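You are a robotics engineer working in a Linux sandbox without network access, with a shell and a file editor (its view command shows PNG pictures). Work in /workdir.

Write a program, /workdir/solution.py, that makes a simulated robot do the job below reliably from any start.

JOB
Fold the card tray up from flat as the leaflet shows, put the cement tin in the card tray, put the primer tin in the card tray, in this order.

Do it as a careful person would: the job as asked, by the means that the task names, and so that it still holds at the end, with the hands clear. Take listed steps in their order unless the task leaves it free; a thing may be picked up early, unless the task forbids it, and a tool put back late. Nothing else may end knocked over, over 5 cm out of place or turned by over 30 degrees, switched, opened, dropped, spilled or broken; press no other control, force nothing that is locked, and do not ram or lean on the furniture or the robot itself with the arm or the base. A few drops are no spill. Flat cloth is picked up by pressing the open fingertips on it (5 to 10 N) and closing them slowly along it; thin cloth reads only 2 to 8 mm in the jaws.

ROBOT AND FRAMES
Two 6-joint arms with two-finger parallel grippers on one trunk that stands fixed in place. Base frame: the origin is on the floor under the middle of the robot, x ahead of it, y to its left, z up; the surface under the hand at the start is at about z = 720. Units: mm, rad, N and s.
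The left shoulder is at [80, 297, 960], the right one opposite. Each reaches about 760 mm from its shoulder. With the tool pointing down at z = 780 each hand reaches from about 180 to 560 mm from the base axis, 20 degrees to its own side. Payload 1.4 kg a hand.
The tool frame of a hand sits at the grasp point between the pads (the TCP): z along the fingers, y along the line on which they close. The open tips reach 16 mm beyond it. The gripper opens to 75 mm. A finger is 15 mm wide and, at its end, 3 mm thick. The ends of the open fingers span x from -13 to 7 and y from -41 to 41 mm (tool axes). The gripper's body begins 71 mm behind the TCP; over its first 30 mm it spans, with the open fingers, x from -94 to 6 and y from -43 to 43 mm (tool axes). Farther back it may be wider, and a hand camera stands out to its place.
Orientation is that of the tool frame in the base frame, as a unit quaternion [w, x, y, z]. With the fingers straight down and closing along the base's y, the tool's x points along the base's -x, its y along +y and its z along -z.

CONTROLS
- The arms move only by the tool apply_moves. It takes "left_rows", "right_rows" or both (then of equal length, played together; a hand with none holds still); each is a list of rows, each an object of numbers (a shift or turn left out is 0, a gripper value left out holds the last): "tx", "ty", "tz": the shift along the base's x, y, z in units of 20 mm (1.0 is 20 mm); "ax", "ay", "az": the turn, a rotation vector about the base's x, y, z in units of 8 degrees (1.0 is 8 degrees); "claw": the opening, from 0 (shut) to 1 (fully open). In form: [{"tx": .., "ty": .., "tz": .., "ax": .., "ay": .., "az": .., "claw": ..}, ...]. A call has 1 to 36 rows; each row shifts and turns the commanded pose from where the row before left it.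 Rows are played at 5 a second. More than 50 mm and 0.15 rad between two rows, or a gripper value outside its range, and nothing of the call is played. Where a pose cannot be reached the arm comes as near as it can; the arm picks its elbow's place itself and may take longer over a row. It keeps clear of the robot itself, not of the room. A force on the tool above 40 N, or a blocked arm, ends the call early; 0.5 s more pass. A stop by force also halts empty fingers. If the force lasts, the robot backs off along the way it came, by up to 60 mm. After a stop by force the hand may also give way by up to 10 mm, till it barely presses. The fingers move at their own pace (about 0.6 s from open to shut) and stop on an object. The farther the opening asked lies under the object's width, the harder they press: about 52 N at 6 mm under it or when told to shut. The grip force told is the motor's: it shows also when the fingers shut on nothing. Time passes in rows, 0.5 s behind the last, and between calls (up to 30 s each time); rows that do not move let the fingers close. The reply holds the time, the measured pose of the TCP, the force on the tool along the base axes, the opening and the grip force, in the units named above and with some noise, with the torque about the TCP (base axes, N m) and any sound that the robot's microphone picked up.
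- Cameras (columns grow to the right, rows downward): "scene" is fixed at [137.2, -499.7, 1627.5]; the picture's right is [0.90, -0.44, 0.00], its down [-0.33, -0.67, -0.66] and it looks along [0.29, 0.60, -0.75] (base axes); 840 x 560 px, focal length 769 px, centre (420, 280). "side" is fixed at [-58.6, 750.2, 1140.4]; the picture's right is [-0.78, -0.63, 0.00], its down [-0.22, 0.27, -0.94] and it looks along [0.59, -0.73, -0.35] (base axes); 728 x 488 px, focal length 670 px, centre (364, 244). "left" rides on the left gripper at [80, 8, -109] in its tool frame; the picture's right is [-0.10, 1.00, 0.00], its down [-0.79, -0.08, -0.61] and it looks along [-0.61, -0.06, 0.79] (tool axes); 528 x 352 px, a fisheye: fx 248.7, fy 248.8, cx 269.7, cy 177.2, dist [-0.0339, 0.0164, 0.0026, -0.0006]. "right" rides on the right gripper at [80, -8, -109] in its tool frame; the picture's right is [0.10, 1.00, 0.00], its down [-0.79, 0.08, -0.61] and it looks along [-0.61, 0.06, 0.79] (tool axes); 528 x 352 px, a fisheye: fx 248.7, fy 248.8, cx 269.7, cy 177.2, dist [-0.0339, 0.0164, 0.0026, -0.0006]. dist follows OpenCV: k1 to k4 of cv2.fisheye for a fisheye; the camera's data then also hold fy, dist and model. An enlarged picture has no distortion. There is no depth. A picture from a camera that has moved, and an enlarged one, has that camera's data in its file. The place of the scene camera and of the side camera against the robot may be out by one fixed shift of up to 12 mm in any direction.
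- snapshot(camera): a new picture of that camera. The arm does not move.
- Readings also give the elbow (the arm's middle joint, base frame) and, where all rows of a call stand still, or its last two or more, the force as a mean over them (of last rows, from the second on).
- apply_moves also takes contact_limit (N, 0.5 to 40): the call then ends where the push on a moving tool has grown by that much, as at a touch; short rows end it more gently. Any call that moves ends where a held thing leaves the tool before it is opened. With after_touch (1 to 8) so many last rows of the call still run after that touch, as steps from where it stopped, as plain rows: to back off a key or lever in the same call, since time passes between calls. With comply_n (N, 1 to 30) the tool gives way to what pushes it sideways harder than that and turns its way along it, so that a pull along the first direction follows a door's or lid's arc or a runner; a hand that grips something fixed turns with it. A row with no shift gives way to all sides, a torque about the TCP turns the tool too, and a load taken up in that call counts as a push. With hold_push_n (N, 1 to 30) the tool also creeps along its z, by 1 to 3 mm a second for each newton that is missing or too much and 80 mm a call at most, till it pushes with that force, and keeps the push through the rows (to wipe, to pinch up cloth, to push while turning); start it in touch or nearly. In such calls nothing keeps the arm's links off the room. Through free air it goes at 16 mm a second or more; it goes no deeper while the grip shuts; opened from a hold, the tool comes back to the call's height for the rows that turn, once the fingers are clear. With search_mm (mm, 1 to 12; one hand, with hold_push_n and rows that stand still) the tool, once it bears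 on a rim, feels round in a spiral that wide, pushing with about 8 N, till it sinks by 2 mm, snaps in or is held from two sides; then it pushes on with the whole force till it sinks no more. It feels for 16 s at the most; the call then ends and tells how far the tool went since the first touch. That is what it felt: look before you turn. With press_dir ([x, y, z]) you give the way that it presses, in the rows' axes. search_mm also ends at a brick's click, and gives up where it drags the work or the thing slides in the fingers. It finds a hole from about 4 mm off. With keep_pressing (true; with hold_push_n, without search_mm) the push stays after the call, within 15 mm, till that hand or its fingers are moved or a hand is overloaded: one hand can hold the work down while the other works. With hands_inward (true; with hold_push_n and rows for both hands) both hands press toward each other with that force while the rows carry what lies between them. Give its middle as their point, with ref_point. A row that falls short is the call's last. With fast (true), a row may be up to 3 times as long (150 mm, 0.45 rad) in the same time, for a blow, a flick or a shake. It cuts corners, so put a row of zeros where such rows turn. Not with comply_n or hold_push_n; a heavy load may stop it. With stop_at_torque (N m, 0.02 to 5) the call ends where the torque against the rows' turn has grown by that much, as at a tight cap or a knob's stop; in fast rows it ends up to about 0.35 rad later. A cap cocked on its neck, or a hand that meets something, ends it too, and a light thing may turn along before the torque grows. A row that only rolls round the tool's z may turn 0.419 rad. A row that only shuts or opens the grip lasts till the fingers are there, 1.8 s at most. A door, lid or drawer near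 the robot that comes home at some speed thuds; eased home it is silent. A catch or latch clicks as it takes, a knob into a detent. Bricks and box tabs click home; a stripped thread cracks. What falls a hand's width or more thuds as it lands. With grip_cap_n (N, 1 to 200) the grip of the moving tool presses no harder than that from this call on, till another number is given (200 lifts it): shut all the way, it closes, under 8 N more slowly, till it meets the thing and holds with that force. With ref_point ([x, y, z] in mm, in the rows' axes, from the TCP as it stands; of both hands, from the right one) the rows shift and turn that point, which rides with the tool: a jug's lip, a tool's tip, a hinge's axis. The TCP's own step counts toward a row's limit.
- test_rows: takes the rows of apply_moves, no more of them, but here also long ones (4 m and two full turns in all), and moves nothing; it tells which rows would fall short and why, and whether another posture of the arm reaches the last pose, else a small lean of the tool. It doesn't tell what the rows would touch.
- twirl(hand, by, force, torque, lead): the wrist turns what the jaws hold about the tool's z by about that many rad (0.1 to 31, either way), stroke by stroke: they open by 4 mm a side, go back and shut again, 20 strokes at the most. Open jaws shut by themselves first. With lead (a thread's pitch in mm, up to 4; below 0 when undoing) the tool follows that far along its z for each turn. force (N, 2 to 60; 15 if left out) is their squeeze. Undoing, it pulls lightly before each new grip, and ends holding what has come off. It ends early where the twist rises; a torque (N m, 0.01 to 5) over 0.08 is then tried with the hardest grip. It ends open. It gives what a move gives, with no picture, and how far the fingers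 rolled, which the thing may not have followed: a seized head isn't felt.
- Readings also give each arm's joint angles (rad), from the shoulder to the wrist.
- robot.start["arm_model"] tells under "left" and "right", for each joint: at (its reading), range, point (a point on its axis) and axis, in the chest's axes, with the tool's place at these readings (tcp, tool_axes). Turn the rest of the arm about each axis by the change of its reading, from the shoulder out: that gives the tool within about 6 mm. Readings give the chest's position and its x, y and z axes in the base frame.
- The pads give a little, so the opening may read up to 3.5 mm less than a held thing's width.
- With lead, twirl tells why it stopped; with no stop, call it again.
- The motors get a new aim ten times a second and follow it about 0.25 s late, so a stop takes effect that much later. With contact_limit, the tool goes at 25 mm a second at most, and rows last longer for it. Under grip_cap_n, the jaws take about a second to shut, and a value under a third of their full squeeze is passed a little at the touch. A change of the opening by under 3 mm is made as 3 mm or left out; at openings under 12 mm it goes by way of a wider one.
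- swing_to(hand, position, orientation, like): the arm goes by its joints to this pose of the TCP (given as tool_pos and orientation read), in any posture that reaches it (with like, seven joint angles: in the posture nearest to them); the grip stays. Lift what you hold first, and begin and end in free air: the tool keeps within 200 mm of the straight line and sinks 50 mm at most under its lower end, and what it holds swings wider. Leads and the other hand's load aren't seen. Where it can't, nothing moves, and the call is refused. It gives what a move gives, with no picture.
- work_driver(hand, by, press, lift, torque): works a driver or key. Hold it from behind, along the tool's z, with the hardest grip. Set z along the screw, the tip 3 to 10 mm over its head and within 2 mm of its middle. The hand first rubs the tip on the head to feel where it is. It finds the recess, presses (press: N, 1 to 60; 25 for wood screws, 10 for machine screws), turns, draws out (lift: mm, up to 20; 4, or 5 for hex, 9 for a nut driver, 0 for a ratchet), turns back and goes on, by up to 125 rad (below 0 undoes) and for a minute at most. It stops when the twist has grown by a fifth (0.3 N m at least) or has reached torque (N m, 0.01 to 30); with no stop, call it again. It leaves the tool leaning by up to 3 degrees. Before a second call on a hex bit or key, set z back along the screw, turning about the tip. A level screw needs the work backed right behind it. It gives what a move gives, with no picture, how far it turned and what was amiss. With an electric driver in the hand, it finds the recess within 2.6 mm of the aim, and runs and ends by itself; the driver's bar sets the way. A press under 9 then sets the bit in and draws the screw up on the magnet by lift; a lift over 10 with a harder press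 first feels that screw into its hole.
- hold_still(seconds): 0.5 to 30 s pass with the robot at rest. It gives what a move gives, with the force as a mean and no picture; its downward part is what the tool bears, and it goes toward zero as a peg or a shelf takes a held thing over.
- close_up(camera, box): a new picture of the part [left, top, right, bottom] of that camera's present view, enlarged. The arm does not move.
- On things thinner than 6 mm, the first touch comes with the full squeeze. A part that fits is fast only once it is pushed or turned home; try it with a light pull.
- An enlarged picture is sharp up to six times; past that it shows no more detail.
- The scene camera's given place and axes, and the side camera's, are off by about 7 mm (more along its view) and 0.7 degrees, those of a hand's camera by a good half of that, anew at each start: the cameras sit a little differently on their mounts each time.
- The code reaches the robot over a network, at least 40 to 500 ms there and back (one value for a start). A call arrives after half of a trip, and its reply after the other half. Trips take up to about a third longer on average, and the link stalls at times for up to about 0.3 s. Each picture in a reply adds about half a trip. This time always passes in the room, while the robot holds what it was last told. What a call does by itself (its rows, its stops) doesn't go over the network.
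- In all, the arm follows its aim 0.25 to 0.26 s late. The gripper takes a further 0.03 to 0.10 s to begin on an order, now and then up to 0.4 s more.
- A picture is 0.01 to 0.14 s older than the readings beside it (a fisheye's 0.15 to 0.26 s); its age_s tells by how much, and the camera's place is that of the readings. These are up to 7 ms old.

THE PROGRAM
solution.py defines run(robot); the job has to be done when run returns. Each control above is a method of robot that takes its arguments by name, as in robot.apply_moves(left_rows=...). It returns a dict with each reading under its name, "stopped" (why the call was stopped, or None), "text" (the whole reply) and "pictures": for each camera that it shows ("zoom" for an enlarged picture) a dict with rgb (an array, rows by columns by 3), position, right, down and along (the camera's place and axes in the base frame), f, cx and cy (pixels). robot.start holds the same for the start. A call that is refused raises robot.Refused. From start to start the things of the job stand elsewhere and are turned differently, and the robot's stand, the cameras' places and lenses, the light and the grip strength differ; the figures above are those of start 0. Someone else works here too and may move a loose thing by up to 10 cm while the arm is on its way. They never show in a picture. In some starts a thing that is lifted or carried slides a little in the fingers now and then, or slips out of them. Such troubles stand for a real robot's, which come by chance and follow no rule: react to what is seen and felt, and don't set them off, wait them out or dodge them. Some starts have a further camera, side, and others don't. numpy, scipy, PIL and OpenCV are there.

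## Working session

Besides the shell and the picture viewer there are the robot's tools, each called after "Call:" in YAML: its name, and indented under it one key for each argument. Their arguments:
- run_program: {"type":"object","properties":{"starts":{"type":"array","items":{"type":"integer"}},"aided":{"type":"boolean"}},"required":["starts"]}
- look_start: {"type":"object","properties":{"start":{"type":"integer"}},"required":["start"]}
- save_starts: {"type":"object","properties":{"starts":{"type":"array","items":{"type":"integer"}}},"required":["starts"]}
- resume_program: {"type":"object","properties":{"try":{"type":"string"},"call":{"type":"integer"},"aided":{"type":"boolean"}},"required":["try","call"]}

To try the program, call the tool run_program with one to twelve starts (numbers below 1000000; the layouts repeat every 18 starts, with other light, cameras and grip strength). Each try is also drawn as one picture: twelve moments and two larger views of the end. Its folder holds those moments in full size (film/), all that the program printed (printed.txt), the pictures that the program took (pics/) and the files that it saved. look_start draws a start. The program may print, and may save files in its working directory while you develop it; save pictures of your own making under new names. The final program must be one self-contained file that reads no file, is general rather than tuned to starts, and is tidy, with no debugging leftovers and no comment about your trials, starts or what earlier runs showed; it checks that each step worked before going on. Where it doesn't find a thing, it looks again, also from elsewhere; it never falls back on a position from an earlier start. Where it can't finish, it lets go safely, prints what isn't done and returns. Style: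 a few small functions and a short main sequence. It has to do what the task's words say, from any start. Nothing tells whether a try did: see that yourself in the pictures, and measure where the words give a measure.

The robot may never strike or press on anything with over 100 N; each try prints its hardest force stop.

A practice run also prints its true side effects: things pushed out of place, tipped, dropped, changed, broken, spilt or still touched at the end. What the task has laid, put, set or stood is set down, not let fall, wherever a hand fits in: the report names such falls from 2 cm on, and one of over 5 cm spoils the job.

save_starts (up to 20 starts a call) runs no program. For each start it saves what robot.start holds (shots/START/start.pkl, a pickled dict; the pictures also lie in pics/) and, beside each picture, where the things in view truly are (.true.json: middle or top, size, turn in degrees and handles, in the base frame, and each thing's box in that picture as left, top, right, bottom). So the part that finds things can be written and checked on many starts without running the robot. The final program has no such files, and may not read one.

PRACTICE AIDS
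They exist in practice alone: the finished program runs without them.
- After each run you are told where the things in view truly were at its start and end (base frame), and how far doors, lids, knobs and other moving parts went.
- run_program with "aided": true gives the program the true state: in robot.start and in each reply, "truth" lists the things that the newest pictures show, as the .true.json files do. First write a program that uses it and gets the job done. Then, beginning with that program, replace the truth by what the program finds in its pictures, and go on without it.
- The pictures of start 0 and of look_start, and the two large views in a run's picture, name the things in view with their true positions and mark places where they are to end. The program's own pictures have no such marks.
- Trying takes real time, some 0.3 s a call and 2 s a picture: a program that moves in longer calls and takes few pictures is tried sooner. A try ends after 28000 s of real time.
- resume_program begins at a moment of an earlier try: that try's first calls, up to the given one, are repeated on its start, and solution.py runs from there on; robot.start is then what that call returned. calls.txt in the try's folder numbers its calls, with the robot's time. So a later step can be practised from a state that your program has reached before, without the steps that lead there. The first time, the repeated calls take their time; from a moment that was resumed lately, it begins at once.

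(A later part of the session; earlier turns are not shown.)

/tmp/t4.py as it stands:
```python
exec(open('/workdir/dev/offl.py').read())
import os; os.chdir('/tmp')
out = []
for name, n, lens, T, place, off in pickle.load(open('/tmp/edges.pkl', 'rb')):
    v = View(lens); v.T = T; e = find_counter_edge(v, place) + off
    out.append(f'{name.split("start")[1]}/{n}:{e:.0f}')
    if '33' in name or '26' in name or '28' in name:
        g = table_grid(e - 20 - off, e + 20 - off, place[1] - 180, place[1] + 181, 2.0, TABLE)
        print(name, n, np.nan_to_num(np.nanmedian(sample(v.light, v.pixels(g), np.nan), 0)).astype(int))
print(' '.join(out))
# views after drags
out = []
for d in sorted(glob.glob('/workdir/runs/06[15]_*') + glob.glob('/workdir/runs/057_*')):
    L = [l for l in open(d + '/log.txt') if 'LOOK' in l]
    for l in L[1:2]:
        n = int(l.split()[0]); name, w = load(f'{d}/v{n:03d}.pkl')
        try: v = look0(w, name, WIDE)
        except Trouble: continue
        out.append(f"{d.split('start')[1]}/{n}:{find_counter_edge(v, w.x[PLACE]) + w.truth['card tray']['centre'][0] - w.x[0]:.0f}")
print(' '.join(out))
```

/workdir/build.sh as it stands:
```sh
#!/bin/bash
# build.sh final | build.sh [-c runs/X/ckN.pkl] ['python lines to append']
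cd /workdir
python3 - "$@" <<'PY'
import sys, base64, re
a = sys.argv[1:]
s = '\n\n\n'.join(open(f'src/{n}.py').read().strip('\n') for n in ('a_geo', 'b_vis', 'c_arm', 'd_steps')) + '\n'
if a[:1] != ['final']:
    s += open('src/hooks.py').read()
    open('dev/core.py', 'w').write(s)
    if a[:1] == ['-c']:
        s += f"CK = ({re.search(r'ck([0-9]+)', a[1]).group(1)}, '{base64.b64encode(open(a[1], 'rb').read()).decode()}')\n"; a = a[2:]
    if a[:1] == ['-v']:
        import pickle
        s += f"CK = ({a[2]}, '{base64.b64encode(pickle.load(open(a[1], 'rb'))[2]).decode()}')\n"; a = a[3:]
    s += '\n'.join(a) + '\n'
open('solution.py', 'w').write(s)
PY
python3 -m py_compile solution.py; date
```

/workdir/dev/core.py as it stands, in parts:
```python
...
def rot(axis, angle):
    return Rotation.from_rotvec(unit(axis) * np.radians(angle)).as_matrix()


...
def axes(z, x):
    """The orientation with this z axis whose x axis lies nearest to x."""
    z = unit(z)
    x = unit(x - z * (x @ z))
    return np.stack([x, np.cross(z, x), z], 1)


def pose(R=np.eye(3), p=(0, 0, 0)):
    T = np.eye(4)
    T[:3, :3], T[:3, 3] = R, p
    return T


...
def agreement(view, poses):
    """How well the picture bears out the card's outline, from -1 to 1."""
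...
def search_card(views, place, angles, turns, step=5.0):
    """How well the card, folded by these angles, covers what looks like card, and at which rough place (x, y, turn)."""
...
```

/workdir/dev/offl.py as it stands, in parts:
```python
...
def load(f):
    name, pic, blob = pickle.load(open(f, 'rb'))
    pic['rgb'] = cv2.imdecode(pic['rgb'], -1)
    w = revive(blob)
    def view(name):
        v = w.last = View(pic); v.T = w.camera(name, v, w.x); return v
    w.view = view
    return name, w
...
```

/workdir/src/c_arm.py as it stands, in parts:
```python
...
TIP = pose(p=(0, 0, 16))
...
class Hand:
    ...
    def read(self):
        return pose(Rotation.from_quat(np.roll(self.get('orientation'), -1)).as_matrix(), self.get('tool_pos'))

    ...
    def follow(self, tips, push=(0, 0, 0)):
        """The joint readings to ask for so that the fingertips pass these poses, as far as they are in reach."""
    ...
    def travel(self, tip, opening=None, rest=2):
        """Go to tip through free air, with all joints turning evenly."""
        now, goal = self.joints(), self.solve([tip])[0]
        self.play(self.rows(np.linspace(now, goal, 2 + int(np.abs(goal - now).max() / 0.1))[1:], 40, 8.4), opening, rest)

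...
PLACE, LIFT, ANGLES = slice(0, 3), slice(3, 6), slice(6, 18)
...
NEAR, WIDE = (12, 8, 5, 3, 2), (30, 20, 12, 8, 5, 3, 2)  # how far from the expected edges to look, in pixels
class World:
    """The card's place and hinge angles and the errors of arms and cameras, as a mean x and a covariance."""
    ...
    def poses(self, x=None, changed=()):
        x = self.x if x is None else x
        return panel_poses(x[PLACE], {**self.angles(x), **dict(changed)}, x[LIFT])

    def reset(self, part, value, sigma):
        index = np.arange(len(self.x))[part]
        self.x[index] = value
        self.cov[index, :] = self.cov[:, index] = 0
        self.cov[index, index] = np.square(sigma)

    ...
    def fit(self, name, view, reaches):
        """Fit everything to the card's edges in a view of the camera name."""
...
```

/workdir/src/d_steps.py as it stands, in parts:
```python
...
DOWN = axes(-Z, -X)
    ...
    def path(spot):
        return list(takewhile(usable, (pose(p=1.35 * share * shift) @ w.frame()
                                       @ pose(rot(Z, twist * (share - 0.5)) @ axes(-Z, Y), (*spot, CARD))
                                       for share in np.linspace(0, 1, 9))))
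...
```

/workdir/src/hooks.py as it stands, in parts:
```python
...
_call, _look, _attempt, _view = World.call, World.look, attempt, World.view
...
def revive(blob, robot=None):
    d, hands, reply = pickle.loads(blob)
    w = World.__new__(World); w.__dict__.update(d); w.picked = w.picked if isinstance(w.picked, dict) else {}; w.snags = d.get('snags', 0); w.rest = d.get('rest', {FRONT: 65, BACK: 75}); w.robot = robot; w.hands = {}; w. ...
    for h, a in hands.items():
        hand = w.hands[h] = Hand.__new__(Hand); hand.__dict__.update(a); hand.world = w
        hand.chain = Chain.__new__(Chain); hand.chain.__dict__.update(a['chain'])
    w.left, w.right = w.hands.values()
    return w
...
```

```bash
cd /workdir; cat dev/offl.py; cat > /tmp/s1.py <<'E'
import sys; sys.path.insert(0,'dev')
import pickle, cv2, numpy as np
ims=[]
for n in ('004','008','012'):
    name,pic,st=pickle.load(open(f'runs/066_start36/v{n}.pkl','rb'))
    im=cv2.imdecode(pic['rgb'],1)[...,::-1]
    ims.append(cv2.resize(im,None,fx=1.3,fy=1.3))
cv2.imwrite('/tmp/a.png', np.vstack(ims))
E
python3 /tmp/s1.py; ls /tmp/t3.py /tmp/t4.py /tmp/edges.pkl
```

```text
import sys, glob, pickle
sys.path.insert(0, '/workdir/dev')
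from core import *
import core
def load(f):
    name, pic, blob = pickle.load(open(f, 'rb'))
    pic['rgb'] = cv2.imdecode(pic['rgb'], -1)
    w = revive(blob)
    def view(name):
        v = w.last = View(pic); v.T = w.camera(name, v, w.x); return v
    w.view = view
    return name, w
def true_angles(w):
    T = getattr(w, 'truth', {}); out = {}
    if 'card tray' not in T: return out
    c = np.array(T['card tray']['centre']); R = w.frame()[:3, :3]
    for n, t in T.items():
        if 'now' not in t: continue
        sg = 1 if np.cos(np.radians(T['card tray']['yaw'] - w.x[2])) < 0 else -1
        sg *= SIGN.get(w.layout, 1) if hasattr(w, 'layout') else 1
        e = sg * (1 if 'left' in n else -1); s = sg * (1 if 'front' in n else -1)
        k = ('ear', e, s) if 'ear' in n else ('outer', e) if 'outer' in n else ('top', e) if 'top' in n else ('inner', e) if 'inner' in n else ('wall', s)
        out[k] = t['now']
    return out
SIGN = {}
def look0(w, *a, **k): return core._look(w, *a, **k)
/tmp/edges.pkl
/tmp/t3.py
/tmp/t4.py
```

View /tmp/a.png

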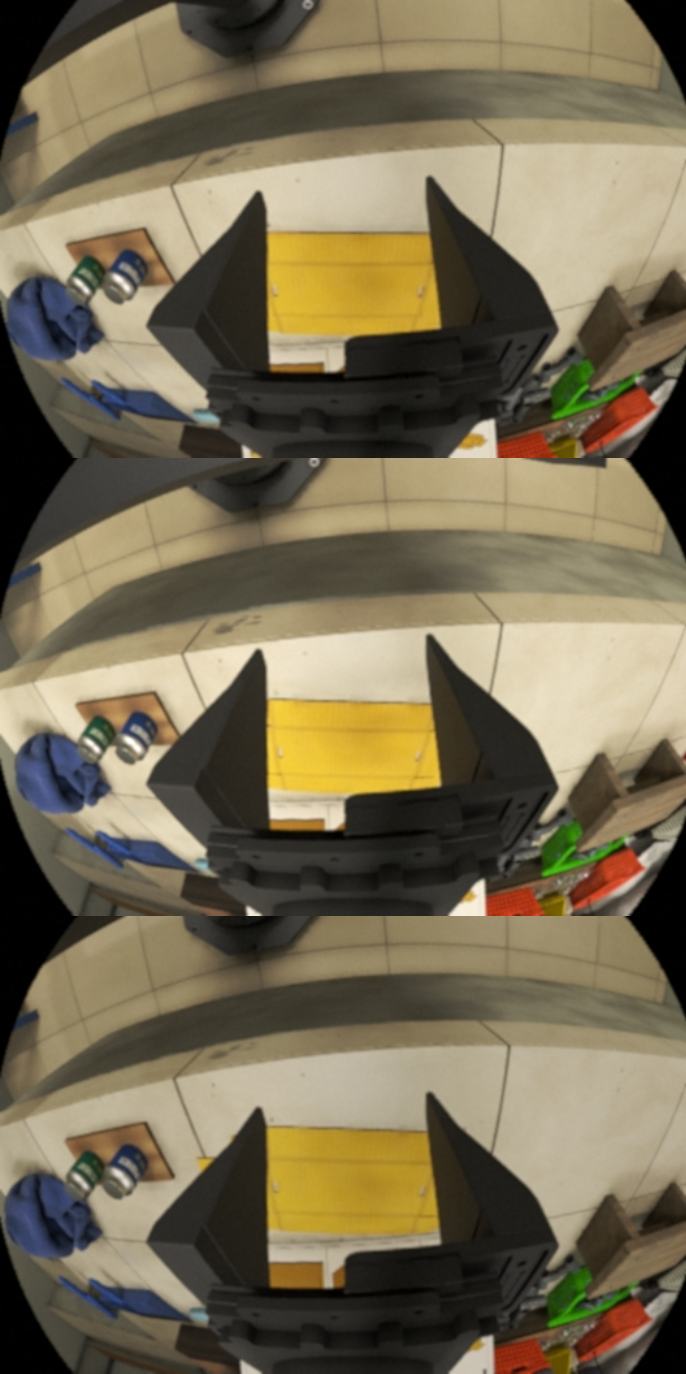

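```bash
cd /workdir
cat /tmp/t3.py /tmp/t4.py; cat dev/ed.py
```

```text
exec(open('/workdir/dev/offl.py').read())
import os; os.chdir('/tmp')
data = []
seen = set()
for d in sorted(glob.glob('/workdir/runs/0[456]*_*')):
    if not os.path.exists(d + '/ck1.pkl') or d.split('_')[-1] in seen: continue
    seen.add(d.split('_')[-1])
    w1 = revive(open(d + '/ck1.pkl', 'rb').read())
    if not hasattr(w1, 'truth'): continue
    group = []
    for n in range(1, w1.n + 1):
        f = f'{d}/v{n:03d}.pkl'
        if not os.path.exists(f): continue
        name, w = load(f); group.append((name, f))
        if name != 'left': continue
        views = {}
        for nm, g in group: views[nm] = load(g)[1].view(nm)
        group = []
        w.reset(PLACE, search_card(views.values(), w.x[PLACE], {}, range(0, 180, 3))[1], (20, 20, 8))
        for nm, view in views.items(): w.fit(nm, view, WIDE)
        v = views['left']; e, c = find_counter_edge(v, w.x[PLACE]); off = w1.truth['card tray']['centre'][0] - w.x[0]
        print(d[-12:], n, 'edge', round(e + off, 1), 'contrast', round(float(c), 2), 'agree', round(float(agreement(v, w.poses())), 2))
        data.append((d[-12:], n, load(f)[1].last.lens if False else v.lens, v.T, w.x[PLACE].copy(), off))
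pickle.dump(data, open('/tmp/edges.pkl', 'wb'))
for name, n, lens, T, place, off in data:
    v = View(lens); v.T = T
    e = min((245, 295, 345), key=lambda e: 0) 
    g = table_grid(150 - off, 380 - off, place[1] - 180, place[1] + 181, 10.0, TABLE)
    print(name, n, np.nanmedian(sample(v.light, v.pixels(g), np.nan), 0).astype(int))
exec(open('/workdir/dev/offl.py').read())
import os; os.chdir('/tmp')
out = []
for name, n, lens, T, place, off in pickle.load(open('/tmp/edges.pkl', 'rb')):
    v = View(lens); v.T = T; e = find_counter_edge(v, place) + off
    out.append(f'{name.split("start")[1]}/{n}:{e:.0f}')
    if '33' in name or '26' in name or '28' in name:
        g = table_grid(e - 20 - off, e + 20 - off, place[1] - 180, place[1] + 181, 2.0, TABLE)
        print(name, n, np.nan_to_num(np.nanmedian(sample(v.light, v.pixels(g), np.nan), 0)).astype(int))
print(' '.join(out))
# views after drags
out = []
for d in sorted(glob.glob('/workdir/runs/06[15]_*') + glob.glob('/workdir/runs/057_*')):
    L = [l for l in open(d + '/log.txt') if 'LOOK' in l]
    for l in L[1:2]:
        n = int(l.split()[0]); name, w = load(f'{d}/v{n:03d}.pkl')
        try: v = look0(w, name, WIDE)
        except Trouble: continue
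        out.append(f"{d.split('start')[1]}/{n}:{find_counter_edge(v, w.x[PLACE]) + w.truth['card tray']['centre'][0] - w.x[0]:.0f}")
print(' '.join(out))
import re
A, B, C, D, H = ('/workdir/src/%s.py' % n for n in ('a_geo', 'b_vis', 'c_arm', 'd_steps', 'hooks'))
def sub(path, old, new):
    s = open(path).read(); assert s.count(old) == 1, (path, old[:60], s.count(old)); open(path, 'w').write(s.replace(old, new))
def func(path, name, new):
    s = open(path).read()
    m = re.search(r'^def %s\(.*?(?=^[^\s])' % name, s + '\n#', re.S | re.M); assert m, name
    open(path, 'w').write(s[:m.start()] + (new.strip('\n') + '\n\n\n' if new else '') + s[m.end():])
```

```bash
cd /workdir; cat > /tmp/s2.py <<'E'
exec(open('/workdir/dev/offl.py').read())
import os; os.chdir('/tmp')
w = revive(open('/workdir/runs/066_start36/ck1.pkl','rb').read())
print(np.degrees(w.left.chain.limits).round())
for t in (15,20,25,30,35):
    for x in (380,400,420,440):
        row=[]
        for z in (860,900):
            q=w.left.follow([pose(rot(Y,t)@DOWN,(x,260,z))])
            row.append(np.degrees(q[0]).round() if q else None)
        print(t,x,row, (pose(rot(Y,t)@DOWN,(x,260,900))@np.linalg.inv(TIP)@w.left.mount)[:3,3].round())
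E
python3 /tmp/s2.py
```

```text
[[-148.  173.]
 [ -88.  118.]
 [   2.  175.]
 [ -88.   88.]
 [   2.  178.]
 [-118.  118.]]
15 380 [array([ 6., 37., 83., 73., 88.,  7.]), array([ 6., 35., 77., 81., 88.,  7.])] [ 339.  271. 1042.]
15 400 [array([ 5., 42., 75., 76., 88.,  6.]), array([ 5., 40., 69., 84., 88.,  6.])] [ 359.  271. 1042.]
15 420 [array([ 5., 47., 66., 80., 88.,  6.]), None] [ 379.  271. 1042.]
15 440 [array([ 5., 53., 56., 85., 88.,  6.]), None] [ 399.  271. 1042.]
20 380 [array([ 5., 42., 76., 79., 87.,  6.]), None] [ 352.  271. 1045.]
20 400 [array([ 5., 47., 68., 83., 87.,  6.]), None] [ 372.  271. 1045.]
20 420 [None, None] [ 392.  271. 1045.]
20 440 [None, None] [ 412.  271. 1045.]
25 380 [array([ 5., 48., 70., 86., 87.,  6.]), None] [ 365.  271. 1047.]
25 400 [None, None] [ 385.  271. 1047.]
25 420 [None, None] [ 405.  271. 1047.]
25 440 [None, None] [ 425.  271. 1047.]
30 380 [None, None] [ 377.  271. 1048.]
30 400 [None, None] [ 397.  271. 1048.]
30 420 [None, None] [ 417.  271. 1048.]
30 440 [None, None] [ 437.  271. 1048.]
35 380 [None, None] [ 390.  271. 1047.]
35 400 [None, None] [ 410.  271. 1047.]
35 420 [None, None] [ 430.  271. 1047.]
35 440 [None, None] [ 450.  271. 1047.]
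```

```bash
cd /workdir; cat > /tmp/exp_edge.py <<'E'
def run(robot):
    w = World(robot); out = []
    for i, tip in enumerate([pose(DOWN, (290, 260, 900)), pose(axes(-Z, Y), (400, 400, 900)), pose(axes(-Z, Y), (430, 330, 900)), pose(rot(Y, 15) @ DOWN, (410, 260, 880)), pose(axes(-Z, Y), (300, 400, 900))]):
        try: w.left.travel(tip, 75)
        except Trouble as t: print(t); continue
        views = {name: _view(w, name) for name in ([*w.fixed, 'left'] if i == 0 else ['left'])}
        if i == 0: w.reset(PLACE, search_card(views.values(), w.x[PLACE], {}, range(0, 180, 3))[1], (20, 20, 8))
        for name, view in views.items(): w.fit(name, view, WIDE)
        v = views['left']
        out.append((i, v.lens, v.T, w.x[PLACE].copy(), w.truth['card tray']['centre'][0] - w.x[0], float(agreement(v, w.poses()))))
    pickle.dump(out, open('edge.pkl', 'wb'))
E
./build.sh "$(cat /tmp/exp_edge.py)"
```

```text
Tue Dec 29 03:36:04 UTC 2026
```

Call:
run_program:
  starts: [36,33,42,43,44,45,46,47,48,49,50,51]
  aided: true

```text
start 36: the program ran to its end; ended at 25 s after 12 calls; force stops 0; side effects: none; picture: runs/067_start36/film.png
truly, at the start (base frame, mm): card tray middle [538.0, 239.0, 721.0], turned -98.0 degrees; cement tin middle [449.0, -167.0, 764.0], turned 1.0 degrees; card tray inside top [542.0, 238.0, 723.0], turned -98.0 degrees; primer tin middle [446.0, -67.0, 764.0], turned 1.0 degrees; blue t-shirt middle [564.0, -406.0, 765.0], its own corners (two of the hem, then the upper outer ends) [[663.0, -450.0, 722.0], [630.0, -431.0, 721.0], [660.0, -366.0, 750.0], [661.0, -381.0, 724.0]], the middle of its top edge [505.0, -384.0, 798.0], 12% lying open; card tray left front ear middle [483.0, 375.0, 721.0], turned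 to 0.0 degrees (shut 90.0, open 0.0); card tray left inner wall middle [565.0, 423.0, 721.0], turned to -0.0 degrees (shut 90.0, open 0.0); card tray left wall top middle [561.0, 397.0, 721.0], turned to -0.0 degrees (shut 90.0, open 0.0); card tray left outer wall middle [557.0, 370.0, 721.0], turned to 0.0 degrees (shut 90.0, open 0.0); tin board middle [447.0, -117.0, 724.0], turned 1.0 degrees; card tray front wall middle [463.0, 249.0, 721.0], turned to -0.0 degrees (shut 90.0, open 0.0)
truly, at the end (base frame, mm): card tray middle [538.0, 239.0, 721.0], turned -98.0 degrees; cement tin middle [449.0, -167.0, 764.0], turned 1.0 degrees; card tray inside top [542.0, 238.0, 723.0], turned -98.0 degrees; primer tin middle [446.0, -67.0, 764.0], turned 1.0 degrees; blue t-shirt middle [564.0, -406.0, 765.0], its own corners (two of the hem, then the upper outer ends) [[663.0, -450.0, 722.0], [630.0, -431.0, 721.0], [660.0, -366.0, 750.0], [661.0, -381.0, 724.0]], the middle of its top edge [505.0, -384.0, 798.0], 12% lying open; card tray left front ear middle [483.0, 375.0, 721.0], turned to 0.0 degrees (shut 90.0, open 0.0); card tray front wall middle [463.0, 249.0, 721.0], turned to -0.0 degrees (shut 90.0, open 0.0); card tray left outer wall middle [557.0, 370.0, 721.0], turned to 0.0 degrees (shut 90.0, open 0.0); card tray left wall top middle [561.0, 397.0, 721.0], turned to -0.0 degrees (shut 90.0, open 0.0); card tray left inner wall middle [565.0, 423.0, 721.0], turned to -0.0 degrees (shut 90.0, open 0.0); card tray right front ear middle [447.0, 123.0, 721.0], turned to 0.0 degrees (shut 90.0, open 0.0); card tray left back ear middle [629.0, 354.0, 721.0], turned to 0.0 degrees (shut 90.0, open 0.0); card tray back wall middle [613.0, 228.0, 721.0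], turned to -0.0 degrees (shut 90.0, open 0.0); tin board middle [447.0, -117.0, 724.0], turned 1.0 degrees; card tray right outer wall middle [519.0, 107.0, 721.0], turned to 0.0 degrees (shut 90.0, open 0.0); card tray right wall top middle [515.0, 80.0, 721.0], turned to -0.0 degrees (shut 90.0, open 0.0)
truly, parts that move: card tray left front ear turns from 90 (shut) to 0 (open) degrees: 0 at the start, 0 to 0 on the way, 0 at the end; card tray left inner wall turns from 90 (shut) to 0 (open) degrees: -0 at the start, -0 to -0 on the way, -0 at the end; card tray left wall top turns from 90 (shut) to 0 (open) degrees: -0 at the start, -0 to -0 on the way, -0 at the end; card tray left outer wall turns from 90 (shut) to 0 (open) degrees: 0 at the start, 0 to 0 on the way, 0 at the end; card tray front wall turns from 90 (shut) to 0 (open) degrees: -0 at the start, -0 to -0 on the way, -0 at the end; card tray right front ear turns from 90 (shut) to 0 (open) degrees: 0 at the start, 0 to 0 on the way, 0 at the end; card tray right outer wall turns from 90 (shut) to 0 (open) degrees: 0 at the start, 0 to 0 on the way, 0 at the end; card tray right wall top turns from 90 (shut) to 0 (open) degrees: -0 at the start, -0 to -0 on the way, -0 at the end

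start 33: the program ran to its end; ended at 18 s after 10 calls; force stops 0; side effects: none; picture: runs/067_start33/film.png
truly, at the start (base frame, mm): card tray middle [382.0, 384.0, 721.0], turned 106.0 degrees; cement tin middle [346.0, -28.0, 764.0], turned -100.0 degrees; card tray inside top [378.0, 383.0, 723.0], turned 106.0 degrees; primer tin middle [445.0, -45.0, 764.0], turned -100.0 degrees; blue t-shirt middle [463.0, -356.0, 765.0], its own corners (two of the hem, then the upper outer ends) [[563.0, -400.0, 722.0], [530.0, -381.0, 721.0], [560.0, -316.0, 750.0], [560.0, -331.0, 724.0]], the middle of its top edge [405.0, -334.0, 798.0], 12% lying open; card tray back wall middle [309.0, 363.0, 721.0], turned to -0.0 degrees (shut 90.0, open 0.0); card tray right back ear middle [276.0, 486.0, 721.0], turned to 0.0 degrees (shut 90.0, open 0.0); card tray right outer wall middle [346.0, 511.0, 721.0], turned to 0.0 degrees (shut 90.0, open 0.0); card tray right wall top middle [339.0, 538.0, 721.0], turned to -0.0 degrees (shut 90.0, open 0.0); card tray front wall middle [455.0, 404.0, 721.0], turned to -0.0 degrees (shut 90.0, open 0.0); card tray right front ear middle [419.0, 526.0, 721.0], turned to 0.0 degrees (shut 90.0, open 0.0); card tray right inner wall middle [332.0, 563.0, 721.0], turned to -0.0 degrees (shut 90.0, open 0.0); card tray left back ear middle [344.0, 242.0, 721.0], turned to 0.0 degrees (shut 90.0, open 0.0); card tray left outer wall middle [417.0, 256.0, 721.0], turned to 0.0 degrees (shut 90.0, open 0.0); card tray left wall top middle [424.0, 230.0, 721.0], turned to -0.0 degrees (shut 90.0, open 0.0); card tray left front ear middle [487.0, 281.0, 721.0], turned to 0.0 degrees (shut 90.0, open 0.0)
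truly, at the end (base frame, mm): card tray middle [382.0, 384.0, 721.0], turned 106.0 degrees; cement tin middle [346.0, -28.0, 764.0], turned -100.0 degrees; card tray inside top [378.0, 383.0, 723.0], turned 106.0 degrees; primer tin middle [445.0, -45.0, 764.0], turned -100.0 degrees; blue t-shirt middle [463.0, -356.0, 765.0], its own corners (two of the hem, then the upper outer ends) [[563.0, -400.0, 722.0], [530.0, -381.0, 721.0], [560.0, -316.0, 750.0], [560.0, -331.0, 724.0]], the middle of its top edge [405.0, -334.0, 798.0], 12% lying open; card tray back wall middle [309.0, 363.0, 721.0], turned to -0.0 degrees (shut 90.0, open 0.0); card tray right back ear middle [276.0, 486.0, 721.0], turned to 0.0 degrees (shut 90.0, open 0.0); card tray right outer wall middle [346.0, 511.0, 721.0], turned to 0.0 degrees (shut 90.0, open 0.0); card tray right wall top middle [339.0, 538.0, 721.0], turned to -0.0 degrees (shut 90.0, open 0.0); card tray front wall middle [455.0, 404.0, 721.0], turned to -0.0 degrees (shut 90.0, open 0.0); card tray right inner wall middle [332.0, 563.0, 721.0], turned to -0.0 degrees (shut 90.0, open 0.0); card tray left back ear middle [344.0, 242.0, 721.0], turned to 0.0 degrees (shut 90.0, open 0.0); card tray right front ear middle [419.0, 526.0, 721.0], turned to 0.0 degrees (shut 90.0, open 0.0); card tray left outer wall middle [417.0, 256.0, 721.0], turned to 0.0 degrees (shut 90.0, open 0.0); card tray left wall top middle [424.0, 230.0, 721.0], turned to -0.0 degrees (shut 90.0, open 0.0); card tray left front ear middle [487.0, 281.0, 721.0], turned to 0.0 degrees (shut 90.0, open 0.0)
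truly, parts that move: card tray back wall turns from 90 (shut) to 0 (open) degrees: -0 at the start, -0 to -0 on the way, -0 at the end; card tray right back ear turns from 90 (shut) to 0 (open) degrees: 0 at the start, 0 to 0 on the way, 0 at the end; card tray right outer wall turns from 90 (shut) to 0 (open) degrees: 0 at the start, 0 to 0 on the way, 0 at the end; card tray right wall top turns from 90 (shut) to 0 (open) degrees: -0 at the start, -0 to -0 on the way, -0 at the end; card tray front wall turns from 90 (shut) to 0 (open) degrees: -0 at the start, -0 to -0 on the way, -0 at the end; card tray right front ear turns from 90 (shut) to 0 (open) degrees: 0 at the start, 0 to 0 on the way, 0 at the end; card tray right inner wall turns from 90 (shut) to 0 (open) degrees: -0 at the start, -0 to -0 on the way, -0 at the end; card tray left back ear turns from 90 (shut) to 0 (open) degrees: 0 at the start, 0 to 0 on the way, 0 at the end
the left hand cannot reach [410. 260. 880.]

start 42: the program ran to its end; ended at 14 s after 10 calls; force stops 0; side effects: none; picture: runs/067_start42/film.png
truly, at the start (base frame, mm): card tray middle [444.0, 86.0, 721.0], turned -84.0 degrees; cement tin middle [438.0, -319.0, 764.0], turned 29.0 degrees; card tray inside top [448.0, 87.0, 723.0], turned -84.0 degrees; primer tin middle [389.0, -232.0, 764.0], turned 29.0 degrees; card tray front wall middle [369.0, 78.0, 721.0], turned to -0.0 degrees (shut 90.0, open 0.0); card tray left front ear middle [357.0, 205.0, 721.0], turned to 0.0 degrees (shut 90.0, open 0.0); card tray right front ear middle [384.0, -48.0, 721.0], turned to 0.0 degrees (shut 90.0, open 0.0); card tray left outer wall middle [430.0, 218.0, 721.0], turned to 0.0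 degrees (shut 90.0, open 0.0); card tray right outer wall middle [458.0, -45.0, 721.0], turned to 0.0 degrees (shut 90.0, open 0.0); card tray left wall top middle [427.0, 245.0, 721.0], turned to -0.0 degrees (shut 90.0, open 0.0); card tray back wall middle [519.0, 94.0, 721.0], turned to -0.0 degrees (shut 90.0, open 0.0); card tray right wall top middle [461.0, -73.0, 721.0], turned to -0.0 degrees (shut 90.0, open 0.0); card tray left inner wall middle [424.0, 272.0, 721.0], turned to -0.0 degrees (shut 90.0, open 0.0); card tray right inner wall middle [464.0, -99.0, 721.0], turned to -0.0 degrees (shut 90.0, open 0.0); card tray left back ear middle [504.0, 221.0, 721.0], turned to 0.0 degrees (shut 90.0, open 0.0); card tray right back ear middle [531.0, -32.0, 721.0], turned to 0.0 degrees (shut 90.0, open 0.0)
truly, at the end (base frame, mm): card tray middle [444.0, 86.0, 721.0], turned -84.0 degrees; cement tin middle [438.0, -319.0, 764.0], turned 29.0 degrees; card tray inside top [448.0, 87.0, 723.0], turned -84.0 degrees; primer tin middle [389.0, -232.0, 764.0], turned 29.0 degrees; card tray left inner wall middle [424.0, 272.0, 721.0], turned to -0.0 degrees (shut 90.0, open 0.0); card tray left wall top middle [427.0, 245.0, 721.0], turned to -0.0 degrees (shut 90.0, open 0.0); card tray left front ear middle [357.0, 205.0, 721.0], turned to 0.0 degrees (shut 90.0, open 0.0); card tray left outer wall middle [430.0, 218.0, 721.0], turned to 0.0 degrees (shut 90.0, open 0.0); card tray left back ear middle [504.0, 221.0, 721.0], turned to 0.0 degrees (shut 90.0, open 0.0); blue t-shirt middle [463.0, -556.0, 765.0], its own corners (two of the hem, then the upper outer ends) [[563.0, -600.0, 722.0], [530.0, -581.0, 721.0], [560.0, -516.0, 750.0], [560.0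, -531.0, 724.0]], the middle of its top edge [405.0, -534.0, 798.0], 12% lying open; card tray front wall middle [369.0, 78.0, 721.0], turned to -0.0 degrees (shut 90.0, open 0.0); tin board middle [413.0, -275.0, 724.0], turned 29.0 degrees; card tray back wall middle [519.0, 94.0, 721.0], turned to -0.0 degrees (shut 90.0, open 0.0); low wooden stool middle [613.0, 700.0, 790.0], turned -93.0 degrees
truly, parts that move: card tray front wall turns from 90 (shut) to 0 (open) degrees: -0 at the start, -0 to -0 on the way, -0 at the end; card tray left front ear turns from 90 (shut) to 0 (open) degrees: 0 at the start, 0 to 0 on the way, 0 at the end; card tray right front ear turns from 90 (shut) to 0 (open) degrees: 0 at the start, 0 to 0 on the way, 0 at the end; card tray left outer wall turns from 90 (shut) to 0 (open) degrees: 0 at the start, 0 to 0 on the way, 0 at the end; card tray right outer wall turns from 90 (shut) to 0 (open) degrees: 0 at the start, 0 to 0 on the way, 0 at the end; card tray left wall top turns from 90 (shut) to 0 (open) degrees: -0 at the start, -0 to -0 on the way, -0 at the end; card tray back wall turns from 90 (shut) to 0 (open) degrees: -0 at the start, -0 to -0 on the way, -0 at the end; card tray right wall top turns from 90 (shut) to 0 (open) degrees: -0 at the start, -0 to -0 on the way, -0 at the end
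the left hand cannot reach [410. 260. 880.]

start 43: the program ran to its end; ended at 21 s after 12 calls; force stops 0; side effects: none; picture: runs/067_start43/film.png
truly, at the start (base frame, mm): card tray middle [465.0, 178.0, 721.0], turned -77.0 degrees; cement tin middle [504.0, -233.0, 764.0], turned 73.0 degrees; card tray inside top [468.0, 179.0, 723.0], turned -77.0 degrees; primer tin middle [408.0, -203.0, 764.0], turned 73.0 degrees; blue t-shirt middle [513.0, -506.0, 765.0], its own corners (two of the hem, then the upper outer ends) [[613.0, -550.0, 722.0], [580.0, -531.0, 721.0], [610.0, -466.0, 750.0], [610.0, -481.0, 724.0]], the middle of its top edge [455.0, -484.0, 798.0], 12% lying open; card tray left inner wall middle [421.0, 360.0, 721.0], turned to -0.0 degrees (shut 90.0, open 0.0); card tray left front ear middle [363.0, 285.0, 721.0], turned to 0.0 degrees (shut 90.0, open 0.0); card tray left wall top middle [428.0, 334.0, 721.0], turned to -0.0 degrees (shut 90.0, open 0.0); card tray left outer wall middle [434.0, 307.0, 721.0], turned to 0.0 degrees (shut 90.0, open 0.0); tin board middle [456.0, -218.0, 724.0], turned 73.0 degrees; card tray left back ear middle [507.0, 319.0, 721.0], turned to 0.0 degrees (shut 90.0, open 0.0); card tray front wall middle [391.0, 161.0, 721.0], turned to -0.0 degrees (shut 90.0, open 0.0)
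truly, at the end (base frame, mm): card tray middle [465.0, 178.0, 721.0], turned -77.0 degrees; cement tin middle [504.0, -233.0, 764.0], turned 73.0 degrees; card tray inside top [468.0, 179.0, 723.0], turned -77.0 degrees; primer tin middle [408.0, -203.0, 764.0], turned 73.0 degrees; card tray left inner wall middle [421.0, 360.0, 721.0], turned to -0.0 degrees (shut 90.0, open 0.0); card tray left front ear middle [363.0, 285.0, 721.0], turned to 0.0 degrees (shut 90.0, open 0.0); card tray left wall top middle [428.0, 334.0, 721.0], turned to -0.0 degrees (shut 90.0, open 0.0); card tray left outer wall middle [434.0, 307.0, 721.0], turned to 0.0 degrees (shut 90.0, open 0.0); card tray left back ear middle [507.0, 319.0, 721.0], turned to 0.0 degrees (shut 90.0, open 0.0); blue t-shirt middle [513.0, -506.0, 765.0], its own corners (two of the hem, then the upper outer ends) [[613.0, -550.0, 722.0], [580.0, -531.0, 721.0], [610.0, -466.0, 750.0], [610.0, -481.0, 724.0]], the middle of its top edge [455.0, -484.0, 798.0], 12% lying open; card tray front wall middle [391.0, 161.0, 721.0], turned to -0.0 degrees (shut 90.0, open 0.0); card tray back wall middle [538.0, 196.0, 721.0], turned to -0.0 degrees (shut 90.0, open 0.0); tin board middle [456.0, -218.0, 724.0], turned 73.0 degrees; card tray right front ear middle [422.0, 38.0, 721.0], turned to 0.0 degrees (shut 90.0, open 0.0); card tray right outer wall middle [495.0, 49.0, 721.0], turned to 0.0 degrees (shut 90.0, open 0.0)
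truly, parts that move: card tray left inner wall turns from 90 (shut) to 0 (open) degrees: -0 at the start, -0 to -0 on the way, -0 at the end; card tray left front ear turns from 90 (shut) to 0 (open) degrees: 0 at the start, 0 to 0 on the way, 0 at the end; card tray left wall top turns from 90 (shut) to 0 (open) degrees: -0 at the start, -0 to -0 on the way, -0 at the end; card tray left outer wall turns from 90 (shut) to 0 (open) degrees: 0 at the start, 0 to 0 on the way, 0 at the end; card tray left back ear turns from 90 (shut) to 0 (open) degrees: 0 at the start, 0 to 0 on the way, 0 at the end; card tray front wall turns from 90 (shut) to 0 (open) degrees: -0 at the start, -0 to -0 on the way, -0 at the end; card tray back wall turns from 90 (shut) to 0 (open) degrees: -0 at the start, -0 to -0 on the way, -0 at the end; card tray right front ear turns from 90 (shut) to 0 (open) degrees: 0 at the start, 0 to 0 on the way, 0 at the end

start 44: the program ran to its end; ended at 20 s after 12 calls; force stops 0; side effects: none; picture: runs/067_start44/film.png
truly, at the start (base frame, mm): card tray middle [448.0, 215.0, 721.0], turned 112.0 degrees; cement tin middle [503.0, -155.0, 764.0], turned -70.0 degrees; card tray inside top [444.0, 213.0, 723.0], turned 112.0 degrees; primer tin middle [597.0, -121.0, 764.0], turned -70.0 degrees; card tray back wall middle [377.0, 187.0, 721.0], turned to -0.0 degrees (shut 90.0, open 0.0); card tray right back ear middle [332.0, 305.0, 721.0], turned to 0.0 degrees (shut 90.0, open 0.0); card tray right outer wall middle [399.0, 338.0, 721.0], turned to 0.0 degrees (shut 90.0, open 0.0); card tray right wall top middle [389.0, 363.0, 721.0], turned to -0.0 degrees (shut 90.0, open 0.0); card tray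 right inner wall middle [379.0, 388.0, 721.0], turned to -0.0 degrees (shut 90.0, open 0.0); blue t-shirt middle [513.0, -456.0, 765.0], its own corners (two of the hem, then the upper outer ends) [[613.0, -500.0, 722.0], [580.0, -481.0, 721.0], [610.0, -416.0, 750.0], [610.0, -431.0, 724.0]], the middle of its top edge [455.0, -434.0, 798.0], 12% lying open; card tray left back ear middle [426.0, 69.0, 721.0], turned to 0.0 degrees (shut 90.0, open 0.0); card tray front wall middle [518.0, 243.0, 721.0], turned to -0.0 degrees (shut 90.0, open 0.0); card tray right front ear middle [470.0, 360.0, 721.0], turned to 0.0 degrees (shut 90.0, open 0.0); card tray left outer wall middle [496.0, 92.0, 721.0], turned to 0.0 degrees (shut 90.0, open 0.0); card tray left wall top middle [507.0, 66.0, 721.0], turned to -0.0 degrees (shut 90.0, open 0.0); card tray left front ear middle [563.0, 124.0, 721.0], turned to 0.0 degrees (shut 90.0, open 0.0)
truly, at the end (base frame, mm): card tray middle [448.0, 215.0, 721.0], turned 112.0 degrees; cement tin middle [503.0, -155.0, 764.0], turned -70.0 degrees; card tray inside top [444.0, 213.0, 723.0], turned 112.0 degrees; primer tin middle [597.0, -121.0, 764.0], turned -70.0 degrees; card tray right inner wall middle [379.0, 388.0, 721.0], turned to -0.0 degrees (shut 90.0, open 0.0); card tray right back ear middle [332.0, 305.0, 721.0], turned to 0.0 degrees (shut 90.0, open 0.0); card tray right wall top middle [389.0, 363.0, 721.0], turned to -0.0 degrees (shut 90.0, open 0.0); card tray right outer wall middle [399.0, 338.0, 721.0], turned to 0.0 degrees (shut 90.0, open 0.0); card tray right front ear middle [470.0, 360.0, 721.0], turned to 0.0 degrees (shut 90.0, open 0.0); card tray back wall middle [377.0, 187.0, 721.0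], turned to -0.0 degrees (shut 90.0, open 0.0); blue t-shirt middle [513.0, -456.0, 765.0], its own corners (two of the hem, then the upper outer ends) [[613.0, -500.0, 722.0], [580.0, -481.0, 721.0], [610.0, -416.0, 750.0], [610.0, -431.0, 724.0]], the middle of its top edge [455.0, -434.0, 798.0], 12% lying open; card tray front wall middle [518.0, 243.0, 721.0], turned to -0.0 degrees (shut 90.0, open 0.0); card tray left back ear middle [426.0, 69.0, 721.0], turned to 0.0 degrees (shut 90.0, open 0.0); card tray left outer wall middle [496.0, 92.0, 721.0], turned to 0.0 degrees (shut 90.0, open 0.0); card tray left front ear middle [563.0, 124.0, 721.0], turned to 0.0 degrees (shut 90.0, open 0.0); card tray left wall top middle [507.0, 66.0, 721.0], turned to -0.0 degrees (shut 90.0, open 0.0)
truly, parts that move: card tray back wall turns from 90 (shut) to 0 (open) degrees: -0 at the start, -0 to -0 on the way, -0 at the end; card tray right back ear turns from 90 (shut) to 0 (open) degrees: 0 at the start, 0 to 0 on the way, 0 at the end; card tray right outer wall turns from 90 (shut) to 0 (open) degrees: 0 at the start, 0 to 0 on the way, 0 at the end; card tray right wall top turns from 90 (shut) to 0 (open) degrees: -0 at the start, -0 to -0 on the way, -0 at the end; card tray right inner wall turns from 90 (shut) to 0 (open) degrees: -0 at the start, -0 to -0 on the way, -0 at the end; card tray left back ear turns from 90 (shut) to 0 (open) degrees: 0 at the start, 0 to 0 on the way, 0 at the end; card tray front wall turns from 90 (shut) to 0 (open) degrees: -0 at the start, -0 to -0 on the way, -0 at the end; card tray right front ear turns from 90 (shut) to 0 (open) degrees: 0 at the start, 0 to 0 on the way, 0 at the end

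start 45: the program ran to its end; ended at 13 s after 10 calls; force stops 0; side effects: none; picture: runs/067_start45/film.png
truly, at the start (base frame, mm): card tray middle [387.0, 292.0, 721.0], turned 64.0 degrees; cement tin middle [475.0, -94.0, 764.0], turned 95.0 degrees; card tray inside top [384.0, 294.0, 723.0], turned 64.0 degrees; primer tin middle [375.0, -104.0, 764.0], turned 95.0 degrees; blue t-shirt middle [464.0, -406.0, 765.0], its own corners (two of the hem, then the upper outer ends) [[563.0, -450.0, 722.0], [530.0, -431.0, 721.0], [560.0, -366.0, 750.0], [561.0, -381.0, 724.0]], the middle of its top edge [405.0, -384.0, 798.0], 12% lying open; card tray left back ear middle [266.0, 209.0, 721.0], turned to 0.0 degrees (shut 90.0, open 0.0); card tray left outer wall middle [330.0, 172.0, 721.0], turned to 0.0 degrees (shut 90.0, open 0.0); card tray back wall middle [319.0, 324.0, 721.0], turned to -0.0 degrees (shut 90.0, open 0.0); card tray left wall top middle [318.0, 148.0, 721.0], turned to -0.0 degrees (shut 90.0, open 0.0); card tray left inner wall middle [307.0, 124.0, 721.0], turned to -0.0 degrees (shut 90.0, open 0.0); card tray left front ear middle [400.0, 145.0, 721.0], turned to 0.0 degrees (shut 90.0, open 0.0); card tray front wall middle [456.0, 259.0, 721.0], turned to -0.0 degrees (shut 90.0, open 0.0); card tray right back ear middle [375.0, 438.0, 721.0], turned to 0.0 degrees (shut 90.0, open 0.0); card tray right outer wall middle [444.0, 411.0, 721.0], turned to 0.0 degrees (shut 90.0, open 0.0); card tray right front ear middle [509.0, 375.0, 721.0], turned to 0.0 degrees (shut 90.0, open 0.0); card tray right wall top middle [456.0, 436.0, 721.0], turned to -0.0 degrees (shut 90.0, open 0.0)
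truly, at the end (base frame, mm): card tray middle [387.0, 292.0, 721.0], turned 64.0 degrees; cement tin middle [475.0, -94.0, 764.0], turned 95.0 degrees; card tray inside top [384.0, 294.0, 723.0], turned 64.0 degrees; primer tin middle [375.0, -104.0, 764.0], turned 95.0 degrees; card tray back wall middle [319.0, 324.0, 721.0], turned to -0.0 degrees (shut 90.0, open 0.0); card tray right back ear middle [375.0, 438.0, 721.0], turned to 0.0 degrees (shut 90.0, open 0.0); card tray right outer wall middle [444.0, 411.0, 721.0], turned to 0.0 degrees (shut 90.0, open 0.0); card tray right wall top middle [456.0, 436.0, 721.0], turned to -0.0 degrees (shut 90.0, open 0.0); blue t-shirt middle [464.0, -406.0, 765.0], its own corners (two of the hem, then the upper outer ends) [[563.0, -450.0, 722.0], [530.0, -431.0, 721.0], [560.0, -366.0, 750.0], [561.0, -381.0, 724.0]], the middle of its top edge [405.0, -384.0, 798.0], 12% lying open; card tray right inner wall middle [468.0, 460.0, 721.0], turned to -0.0 degrees (shut 90.0, open 0.0); card tray left back ear middle [266.0, 209.0, 721.0], turned to 0.0 degrees (shut 90.0, open 0.0); card tray front wall middle [456.0, 259.0, 721.0], turned to -0.0 degrees (shut 90.0, open 0.0); card tray right front ear middle [509.0, 375.0, 721.0], turned to 0.0 degrees (shut 90.0, open 0.0); card tray left outer wall middle [330.0, 172.0, 721.0], turned to 0.0 degrees (shut 90.0, open 0.0); card tray left wall top middle [318.0, 148.0, 721.0], turned to -0.0 degrees (shut 90.0, open 0.0); card tray left front ear middle [400.0, 145.0, 721.0], turned to 0.0 degrees (shut 90.0, open 0.0)
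truly, parts that move: card tray left back ear turns from 90 (shut) to 0 (open) degrees: 0 at the start, 0 to 0 on the way, 0 at the end; card tray left outer wall turns from 90 (shut) to 0 (open) degrees: 0 at the start, 0 to 0 on the way, 0 at the end; card tray back wall turns from 90 (shut) to 0 (open) degrees: -0 at the start, -0 to -0 on the way, -0 at the end; card tray left wall top turns from 90 (shut) to 0 (open) degrees: -0 at the start, -0 to -0 on the way, -0 at the end; card tray left inner wall turns from 90 (shut) to 0 (open) degrees: -0 at the start, -0 to -0 on the way, -0 at the end; card tray left front ear turns from 90 (shut) to 0 (open) degrees: 0 at the start, 0 to 0 on the way, 0 at the end; card tray front wall turns from 90 (shut) to 0 (open) degrees: -0 at the start, -0 to -0 on the way, -0 at the end; card tray right back ear turns from 90 (shut) to 0 (open) degrees: 0 at the start, 0 to 0 on the way, 0 at the end
the left hand cannot reach [410. 260. 880.]

start 46: the program ran to its end; ended at 23 s after 12 calls; force stops 0; side effects: none; picture: runs/067_start46/film.png
truly, at the start (base frame, mm): card tray middle [383.0, 128.0, 721.0], turned -105.0 degrees; cement tin middle [565.0, -157.0, 764.0], turned 85.0 degrees; card tray inside top [387.0, 127.0, 723.0], turned -105.0 degrees; primer tin middle [466.0, -148.0, 764.0], turned 85.0 degrees; blue t-shirt middle [464.0, -506.0, 765.0], its own corners (two of the hem, then the upper outer ends) [[563.0, -550.0, 722.0], [530.0, -531.0, 721.0], [560.0, -466.0, 750.0], [561.0, -481.0, 724.0]], the middle of its top edge [405.0, -484.0, 798.0], 12% lying open; card tray front wall middle [309.0, 147.0, 721.0], turned to -0.0 degrees (shut 90.0, open 0.0);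 card tray right front ear middle [279.0, 24.0, 721.0], turned to 0.0 degrees (shut 90.0, open 0.0); card tray right outer wall middle [349.0, 0.0, 721.0], turned to 0.0 degrees (shut 90.0, open 0.0); card tray right wall top middle [343.0, -26.0, 721.0], turned to -0.0 degrees (shut 90.0, open 0.0); card tray left front ear middle [343.0, 270.0, 721.0], turned to 0.0 degrees (shut 90.0, open 0.0); card tray right inner wall middle [336.0, -52.0, 721.0], turned to -0.0 degrees (shut 90.0, open 0.0); card tray back wall middle [456.0, 109.0, 721.0], turned to -0.0 degrees (shut 90.0, open 0.0); card tray right back ear middle [423.0, -13.0, 721.0], turned to 0.0 degrees (shut 90.0, open 0.0); card tray left outer wall middle [416.0, 257.0, 721.0], turned to 0.0 degrees (shut 90.0, open 0.0); card tray left wall top middle [423.0, 283.0, 721.0], turned to -0.0 degrees (shut 90.0, open 0.0); card tray left back ear middle [486.0, 233.0, 721.0], turned to 0.0 degrees (shut 90.0, open 0.0)
truly, at the end (base frame, mm): card tray middle [383.0, 128.0, 721.0], turned -105.0 degrees; cement tin middle [565.0, -157.0, 764.0], turned 85.0 degrees; card tray inside top [387.0, 127.0, 723.0], turned -105.0 degrees; primer tin middle [466.0, -148.0, 764.0], turned 85.0 degrees; blue t-shirt middle [464.0, -506.0, 765.0], its own corners (two of the hem, then the upper outer ends) [[563.0, -550.0, 722.0], [530.0, -531.0, 721.0], [560.0, -466.0, 750.0], [561.0, -481.0, 724.0]], the middle of its top edge [405.0, -484.0, 798.0], 12% lying open; card tray left front ear middle [343.0, 270.0, 721.0], turned to 0.0 degrees (shut 90.0, open 0.0); card tray left inner wall middle [429.0, 309.0, 721.0], turned to -0.0 degrees (shut 90.0, open 0.0); card tray left wall top middle [423.0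, 283.0, 721.0], turned to -0.0 degrees (shut 90.0, open 0.0); card tray left outer wall middle [416.0, 257.0, 721.0], turned to 0.0 degrees (shut 90.0, open 0.0); card tray left back ear middle [486.0, 233.0, 721.0], turned to 0.0 degrees (shut 90.0, open 0.0); card tray front wall middle [309.0, 147.0, 721.0], turned to -0.0 degrees (shut 90.0, open 0.0); card tray back wall middle [456.0, 109.0, 721.0], turned to -0.0 degrees (shut 90.0, open 0.0); card tray right front ear middle [279.0, 24.0, 721.0], turned to 0.0 degrees (shut 90.0, open 0.0); leaflet middle [650.0, 140.0, 853.0], turned -90.0 degrees
truly, parts that move: card tray front wall turns from 90 (shut) to 0 (open) degrees: -0 at the start, -0 to -0 on the way, -0 at the end; card tray right front ear turns from 90 (shut) to 0 (open) degrees: 0 at the start, 0 to 0 on the way, 0 at the end; card tray right outer wall turns from 90 (shut) to 0 (open) degrees: 0 at the start, 0 to 0 on the way, 0 at the end; card tray right wall top turns from 90 (shut) to 0 (open) degrees: -0 at the start, -0 to -0 on the way, -0 at the end; card tray left front ear turns from 90 (shut) to 0 (open) degrees: 0 at the start, 0 to 0 on the way, 0 at the end; card tray right inner wall turns from 90 (shut) to 0 (open) degrees: -0 at the start, -0 to -0 on the way, -0 at the end; card tray back wall turns from 90 (shut) to 0 (open) degrees: -0 at the start, -0 to -0 on the way, -0 at the end; card tray right back ear turns from 90 (shut) to 0 (open) degrees: 0 at the start, 0 to 0 on the way, 0 at the end

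start 47: the program ran to its end; ended at 22 s after 12 calls; force stops 0; side effects: none; picture: runs/067_start47/film.png
truly, at the start (base frame, mm): card tray middle [466.0, 311.0, 721.0], turned -99.0 degrees; cement tin middle [520.0, -46.0, 764.0], turned -71.0 degrees; card tray inside top [470.0, 310.0, 723.0], turned -99.0 degrees; primer tin middle [614.0, -14.0, 764.0], turned -71.0 degrees; blue t-shirt middle [513.0, -356.0, 765.0], its own corners (two of the hem, then the upper outer ends) [[613.0, -400.0, 722.0], [580.0, -381.0, 721.0], [610.0, -316.0, 750.0], [610.0, -331.0, 724.0]], the middle of its top edge [455.0, -334.0, 798.0], 12% lying open; card tray left front ear middle [412.0, 448.0, 721.0], turned to 0.0 degrees (shut 90.0, open 0.0); card tray front wall middle [391.0, 322.0, 721.0], turned to -0.0 degrees (shut 90.0, open 0.0); card tray left wall top middle [490.0, 469.0, 721.0], turned to -0.0 degrees (shut 90.0, open 0.0); card tray left inner wall middle [494.0, 495.0, 721.0], turned to -0.0 degrees (shut 90.0, open 0.0); card tray left outer wall middle [486.0, 442.0, 721.0], turned to 0.0 degrees (shut 90.0, open 0.0); card tray right front ear middle [373.0, 197.0, 721.0], turned to 0.0 degrees (shut 90.0, open 0.0); card tray left back ear middle [559.0, 425.0, 721.0], turned to 0.0 degrees (shut 90.0, open 0.0)
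truly, at the end (base frame, mm): card tray middle [466.0, 311.0, 721.0], turned -99.0 degrees; cement tin middle [520.0, -46.0, 764.0], turned -71.0 degrees; card tray inside top [470.0, 310.0, 723.0], turned -99.0 degrees; primer tin middle [614.0, -14.0, 764.0], turned -71.0 degrees; blue t-shirt middle [513.0, -356.0, 765.0], its own corners (two of the hem, then the upper outer ends) [[613.0, -400.0, 722.0], [580.0, -381.0, 721.0], [610.0, -316.0, 750.0], [610.0, -331.0, 724.0]], the middle of its top edge [455.0, -334.0, 798.0], 12% lying open; card tray front wall middle [391.0, 322.0, 721.0], turned to -0.0 degrees (shut 90.0, open 0.0); card tray left front ear middle [412.0, 448.0, 721.0], turned to 0.0 degrees (shut 90.0, open 0.0); card tray left outer wall middle [486.0, 442.0, 721.0], turned to 0.0 degrees (shut 90.0, open 0.0); card tray left wall top middle [490.0, 469.0, 721.0], turned to -0.0 degrees (shut 90.0, open 0.0); card tray right front ear middle [373.0, 197.0, 721.0], turned to 0.0 degrees (shut 90.0, open 0.0); card tray left inner wall middle [494.0, 495.0, 721.0], turned to -0.0 degrees (shut 90.0, open 0.0); card tray back wall middle [541.0, 299.0, 721.0], turned to -0.0 degrees (shut 90.0, open 0.0); card tray left back ear middle [559.0, 425.0, 721.0], turned to 0.0 degrees (shut 90.0, open 0.0); card tray right outer wall middle [446.0, 180.0, 721.0], turned to 0.0 degrees (shut 90.0, open 0.0); card tray right wall top middle [442.0, 153.0, 721.0], turned to -0.0 degrees (shut 90.0, open 0.0); card tray right inner wall middle [438.0, 127.0, 721.0], turned to -0.0 degrees (shut 90.0, open 0.0)
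truly, parts that move: card tray left front ear turns from 90 (shut) to 0 (open) degrees: 0 at the start, 0 to 0 on the way, 0 at the end; card tray front wall turns from 90 (shut) to 0 (open) degrees: -0 at the start, -0 to -0 on the way, -0 at the end; card tray left wall top turns from 90 (shut) to 0 (open) degrees: -0 at the start, -0 to -0 on the way, -0 at the end; card tray left inner wall turns from 90 (shut) to 0 (open) degrees: -0 at the start, -0 to -0 on the way, -0 at the end; card tray left outer wall turns from 90 (shut) to 0 (open) degrees: 0 at the start, 0 to 0 on the way, 0 at the end; card tray right front ear turns from 90 (shut) to 0 (open) degrees: 0 at the start, 0 to 0 on the way, 0 at the end; card tray left back ear turns from 90 (shut) to 0 (open) degrees: 0 at the start, 0 to 0 on the way, 0 at the end; card tray right outer wall turns from 90 (shut) to 0 (open) degrees: 0 at the start, 0 to 0 on the way, 0 at the end

start 48: the program ran to its end; ended at 20 s after 12 calls; force stops 0; side effects: none; picture: runs/067_start48/film.png
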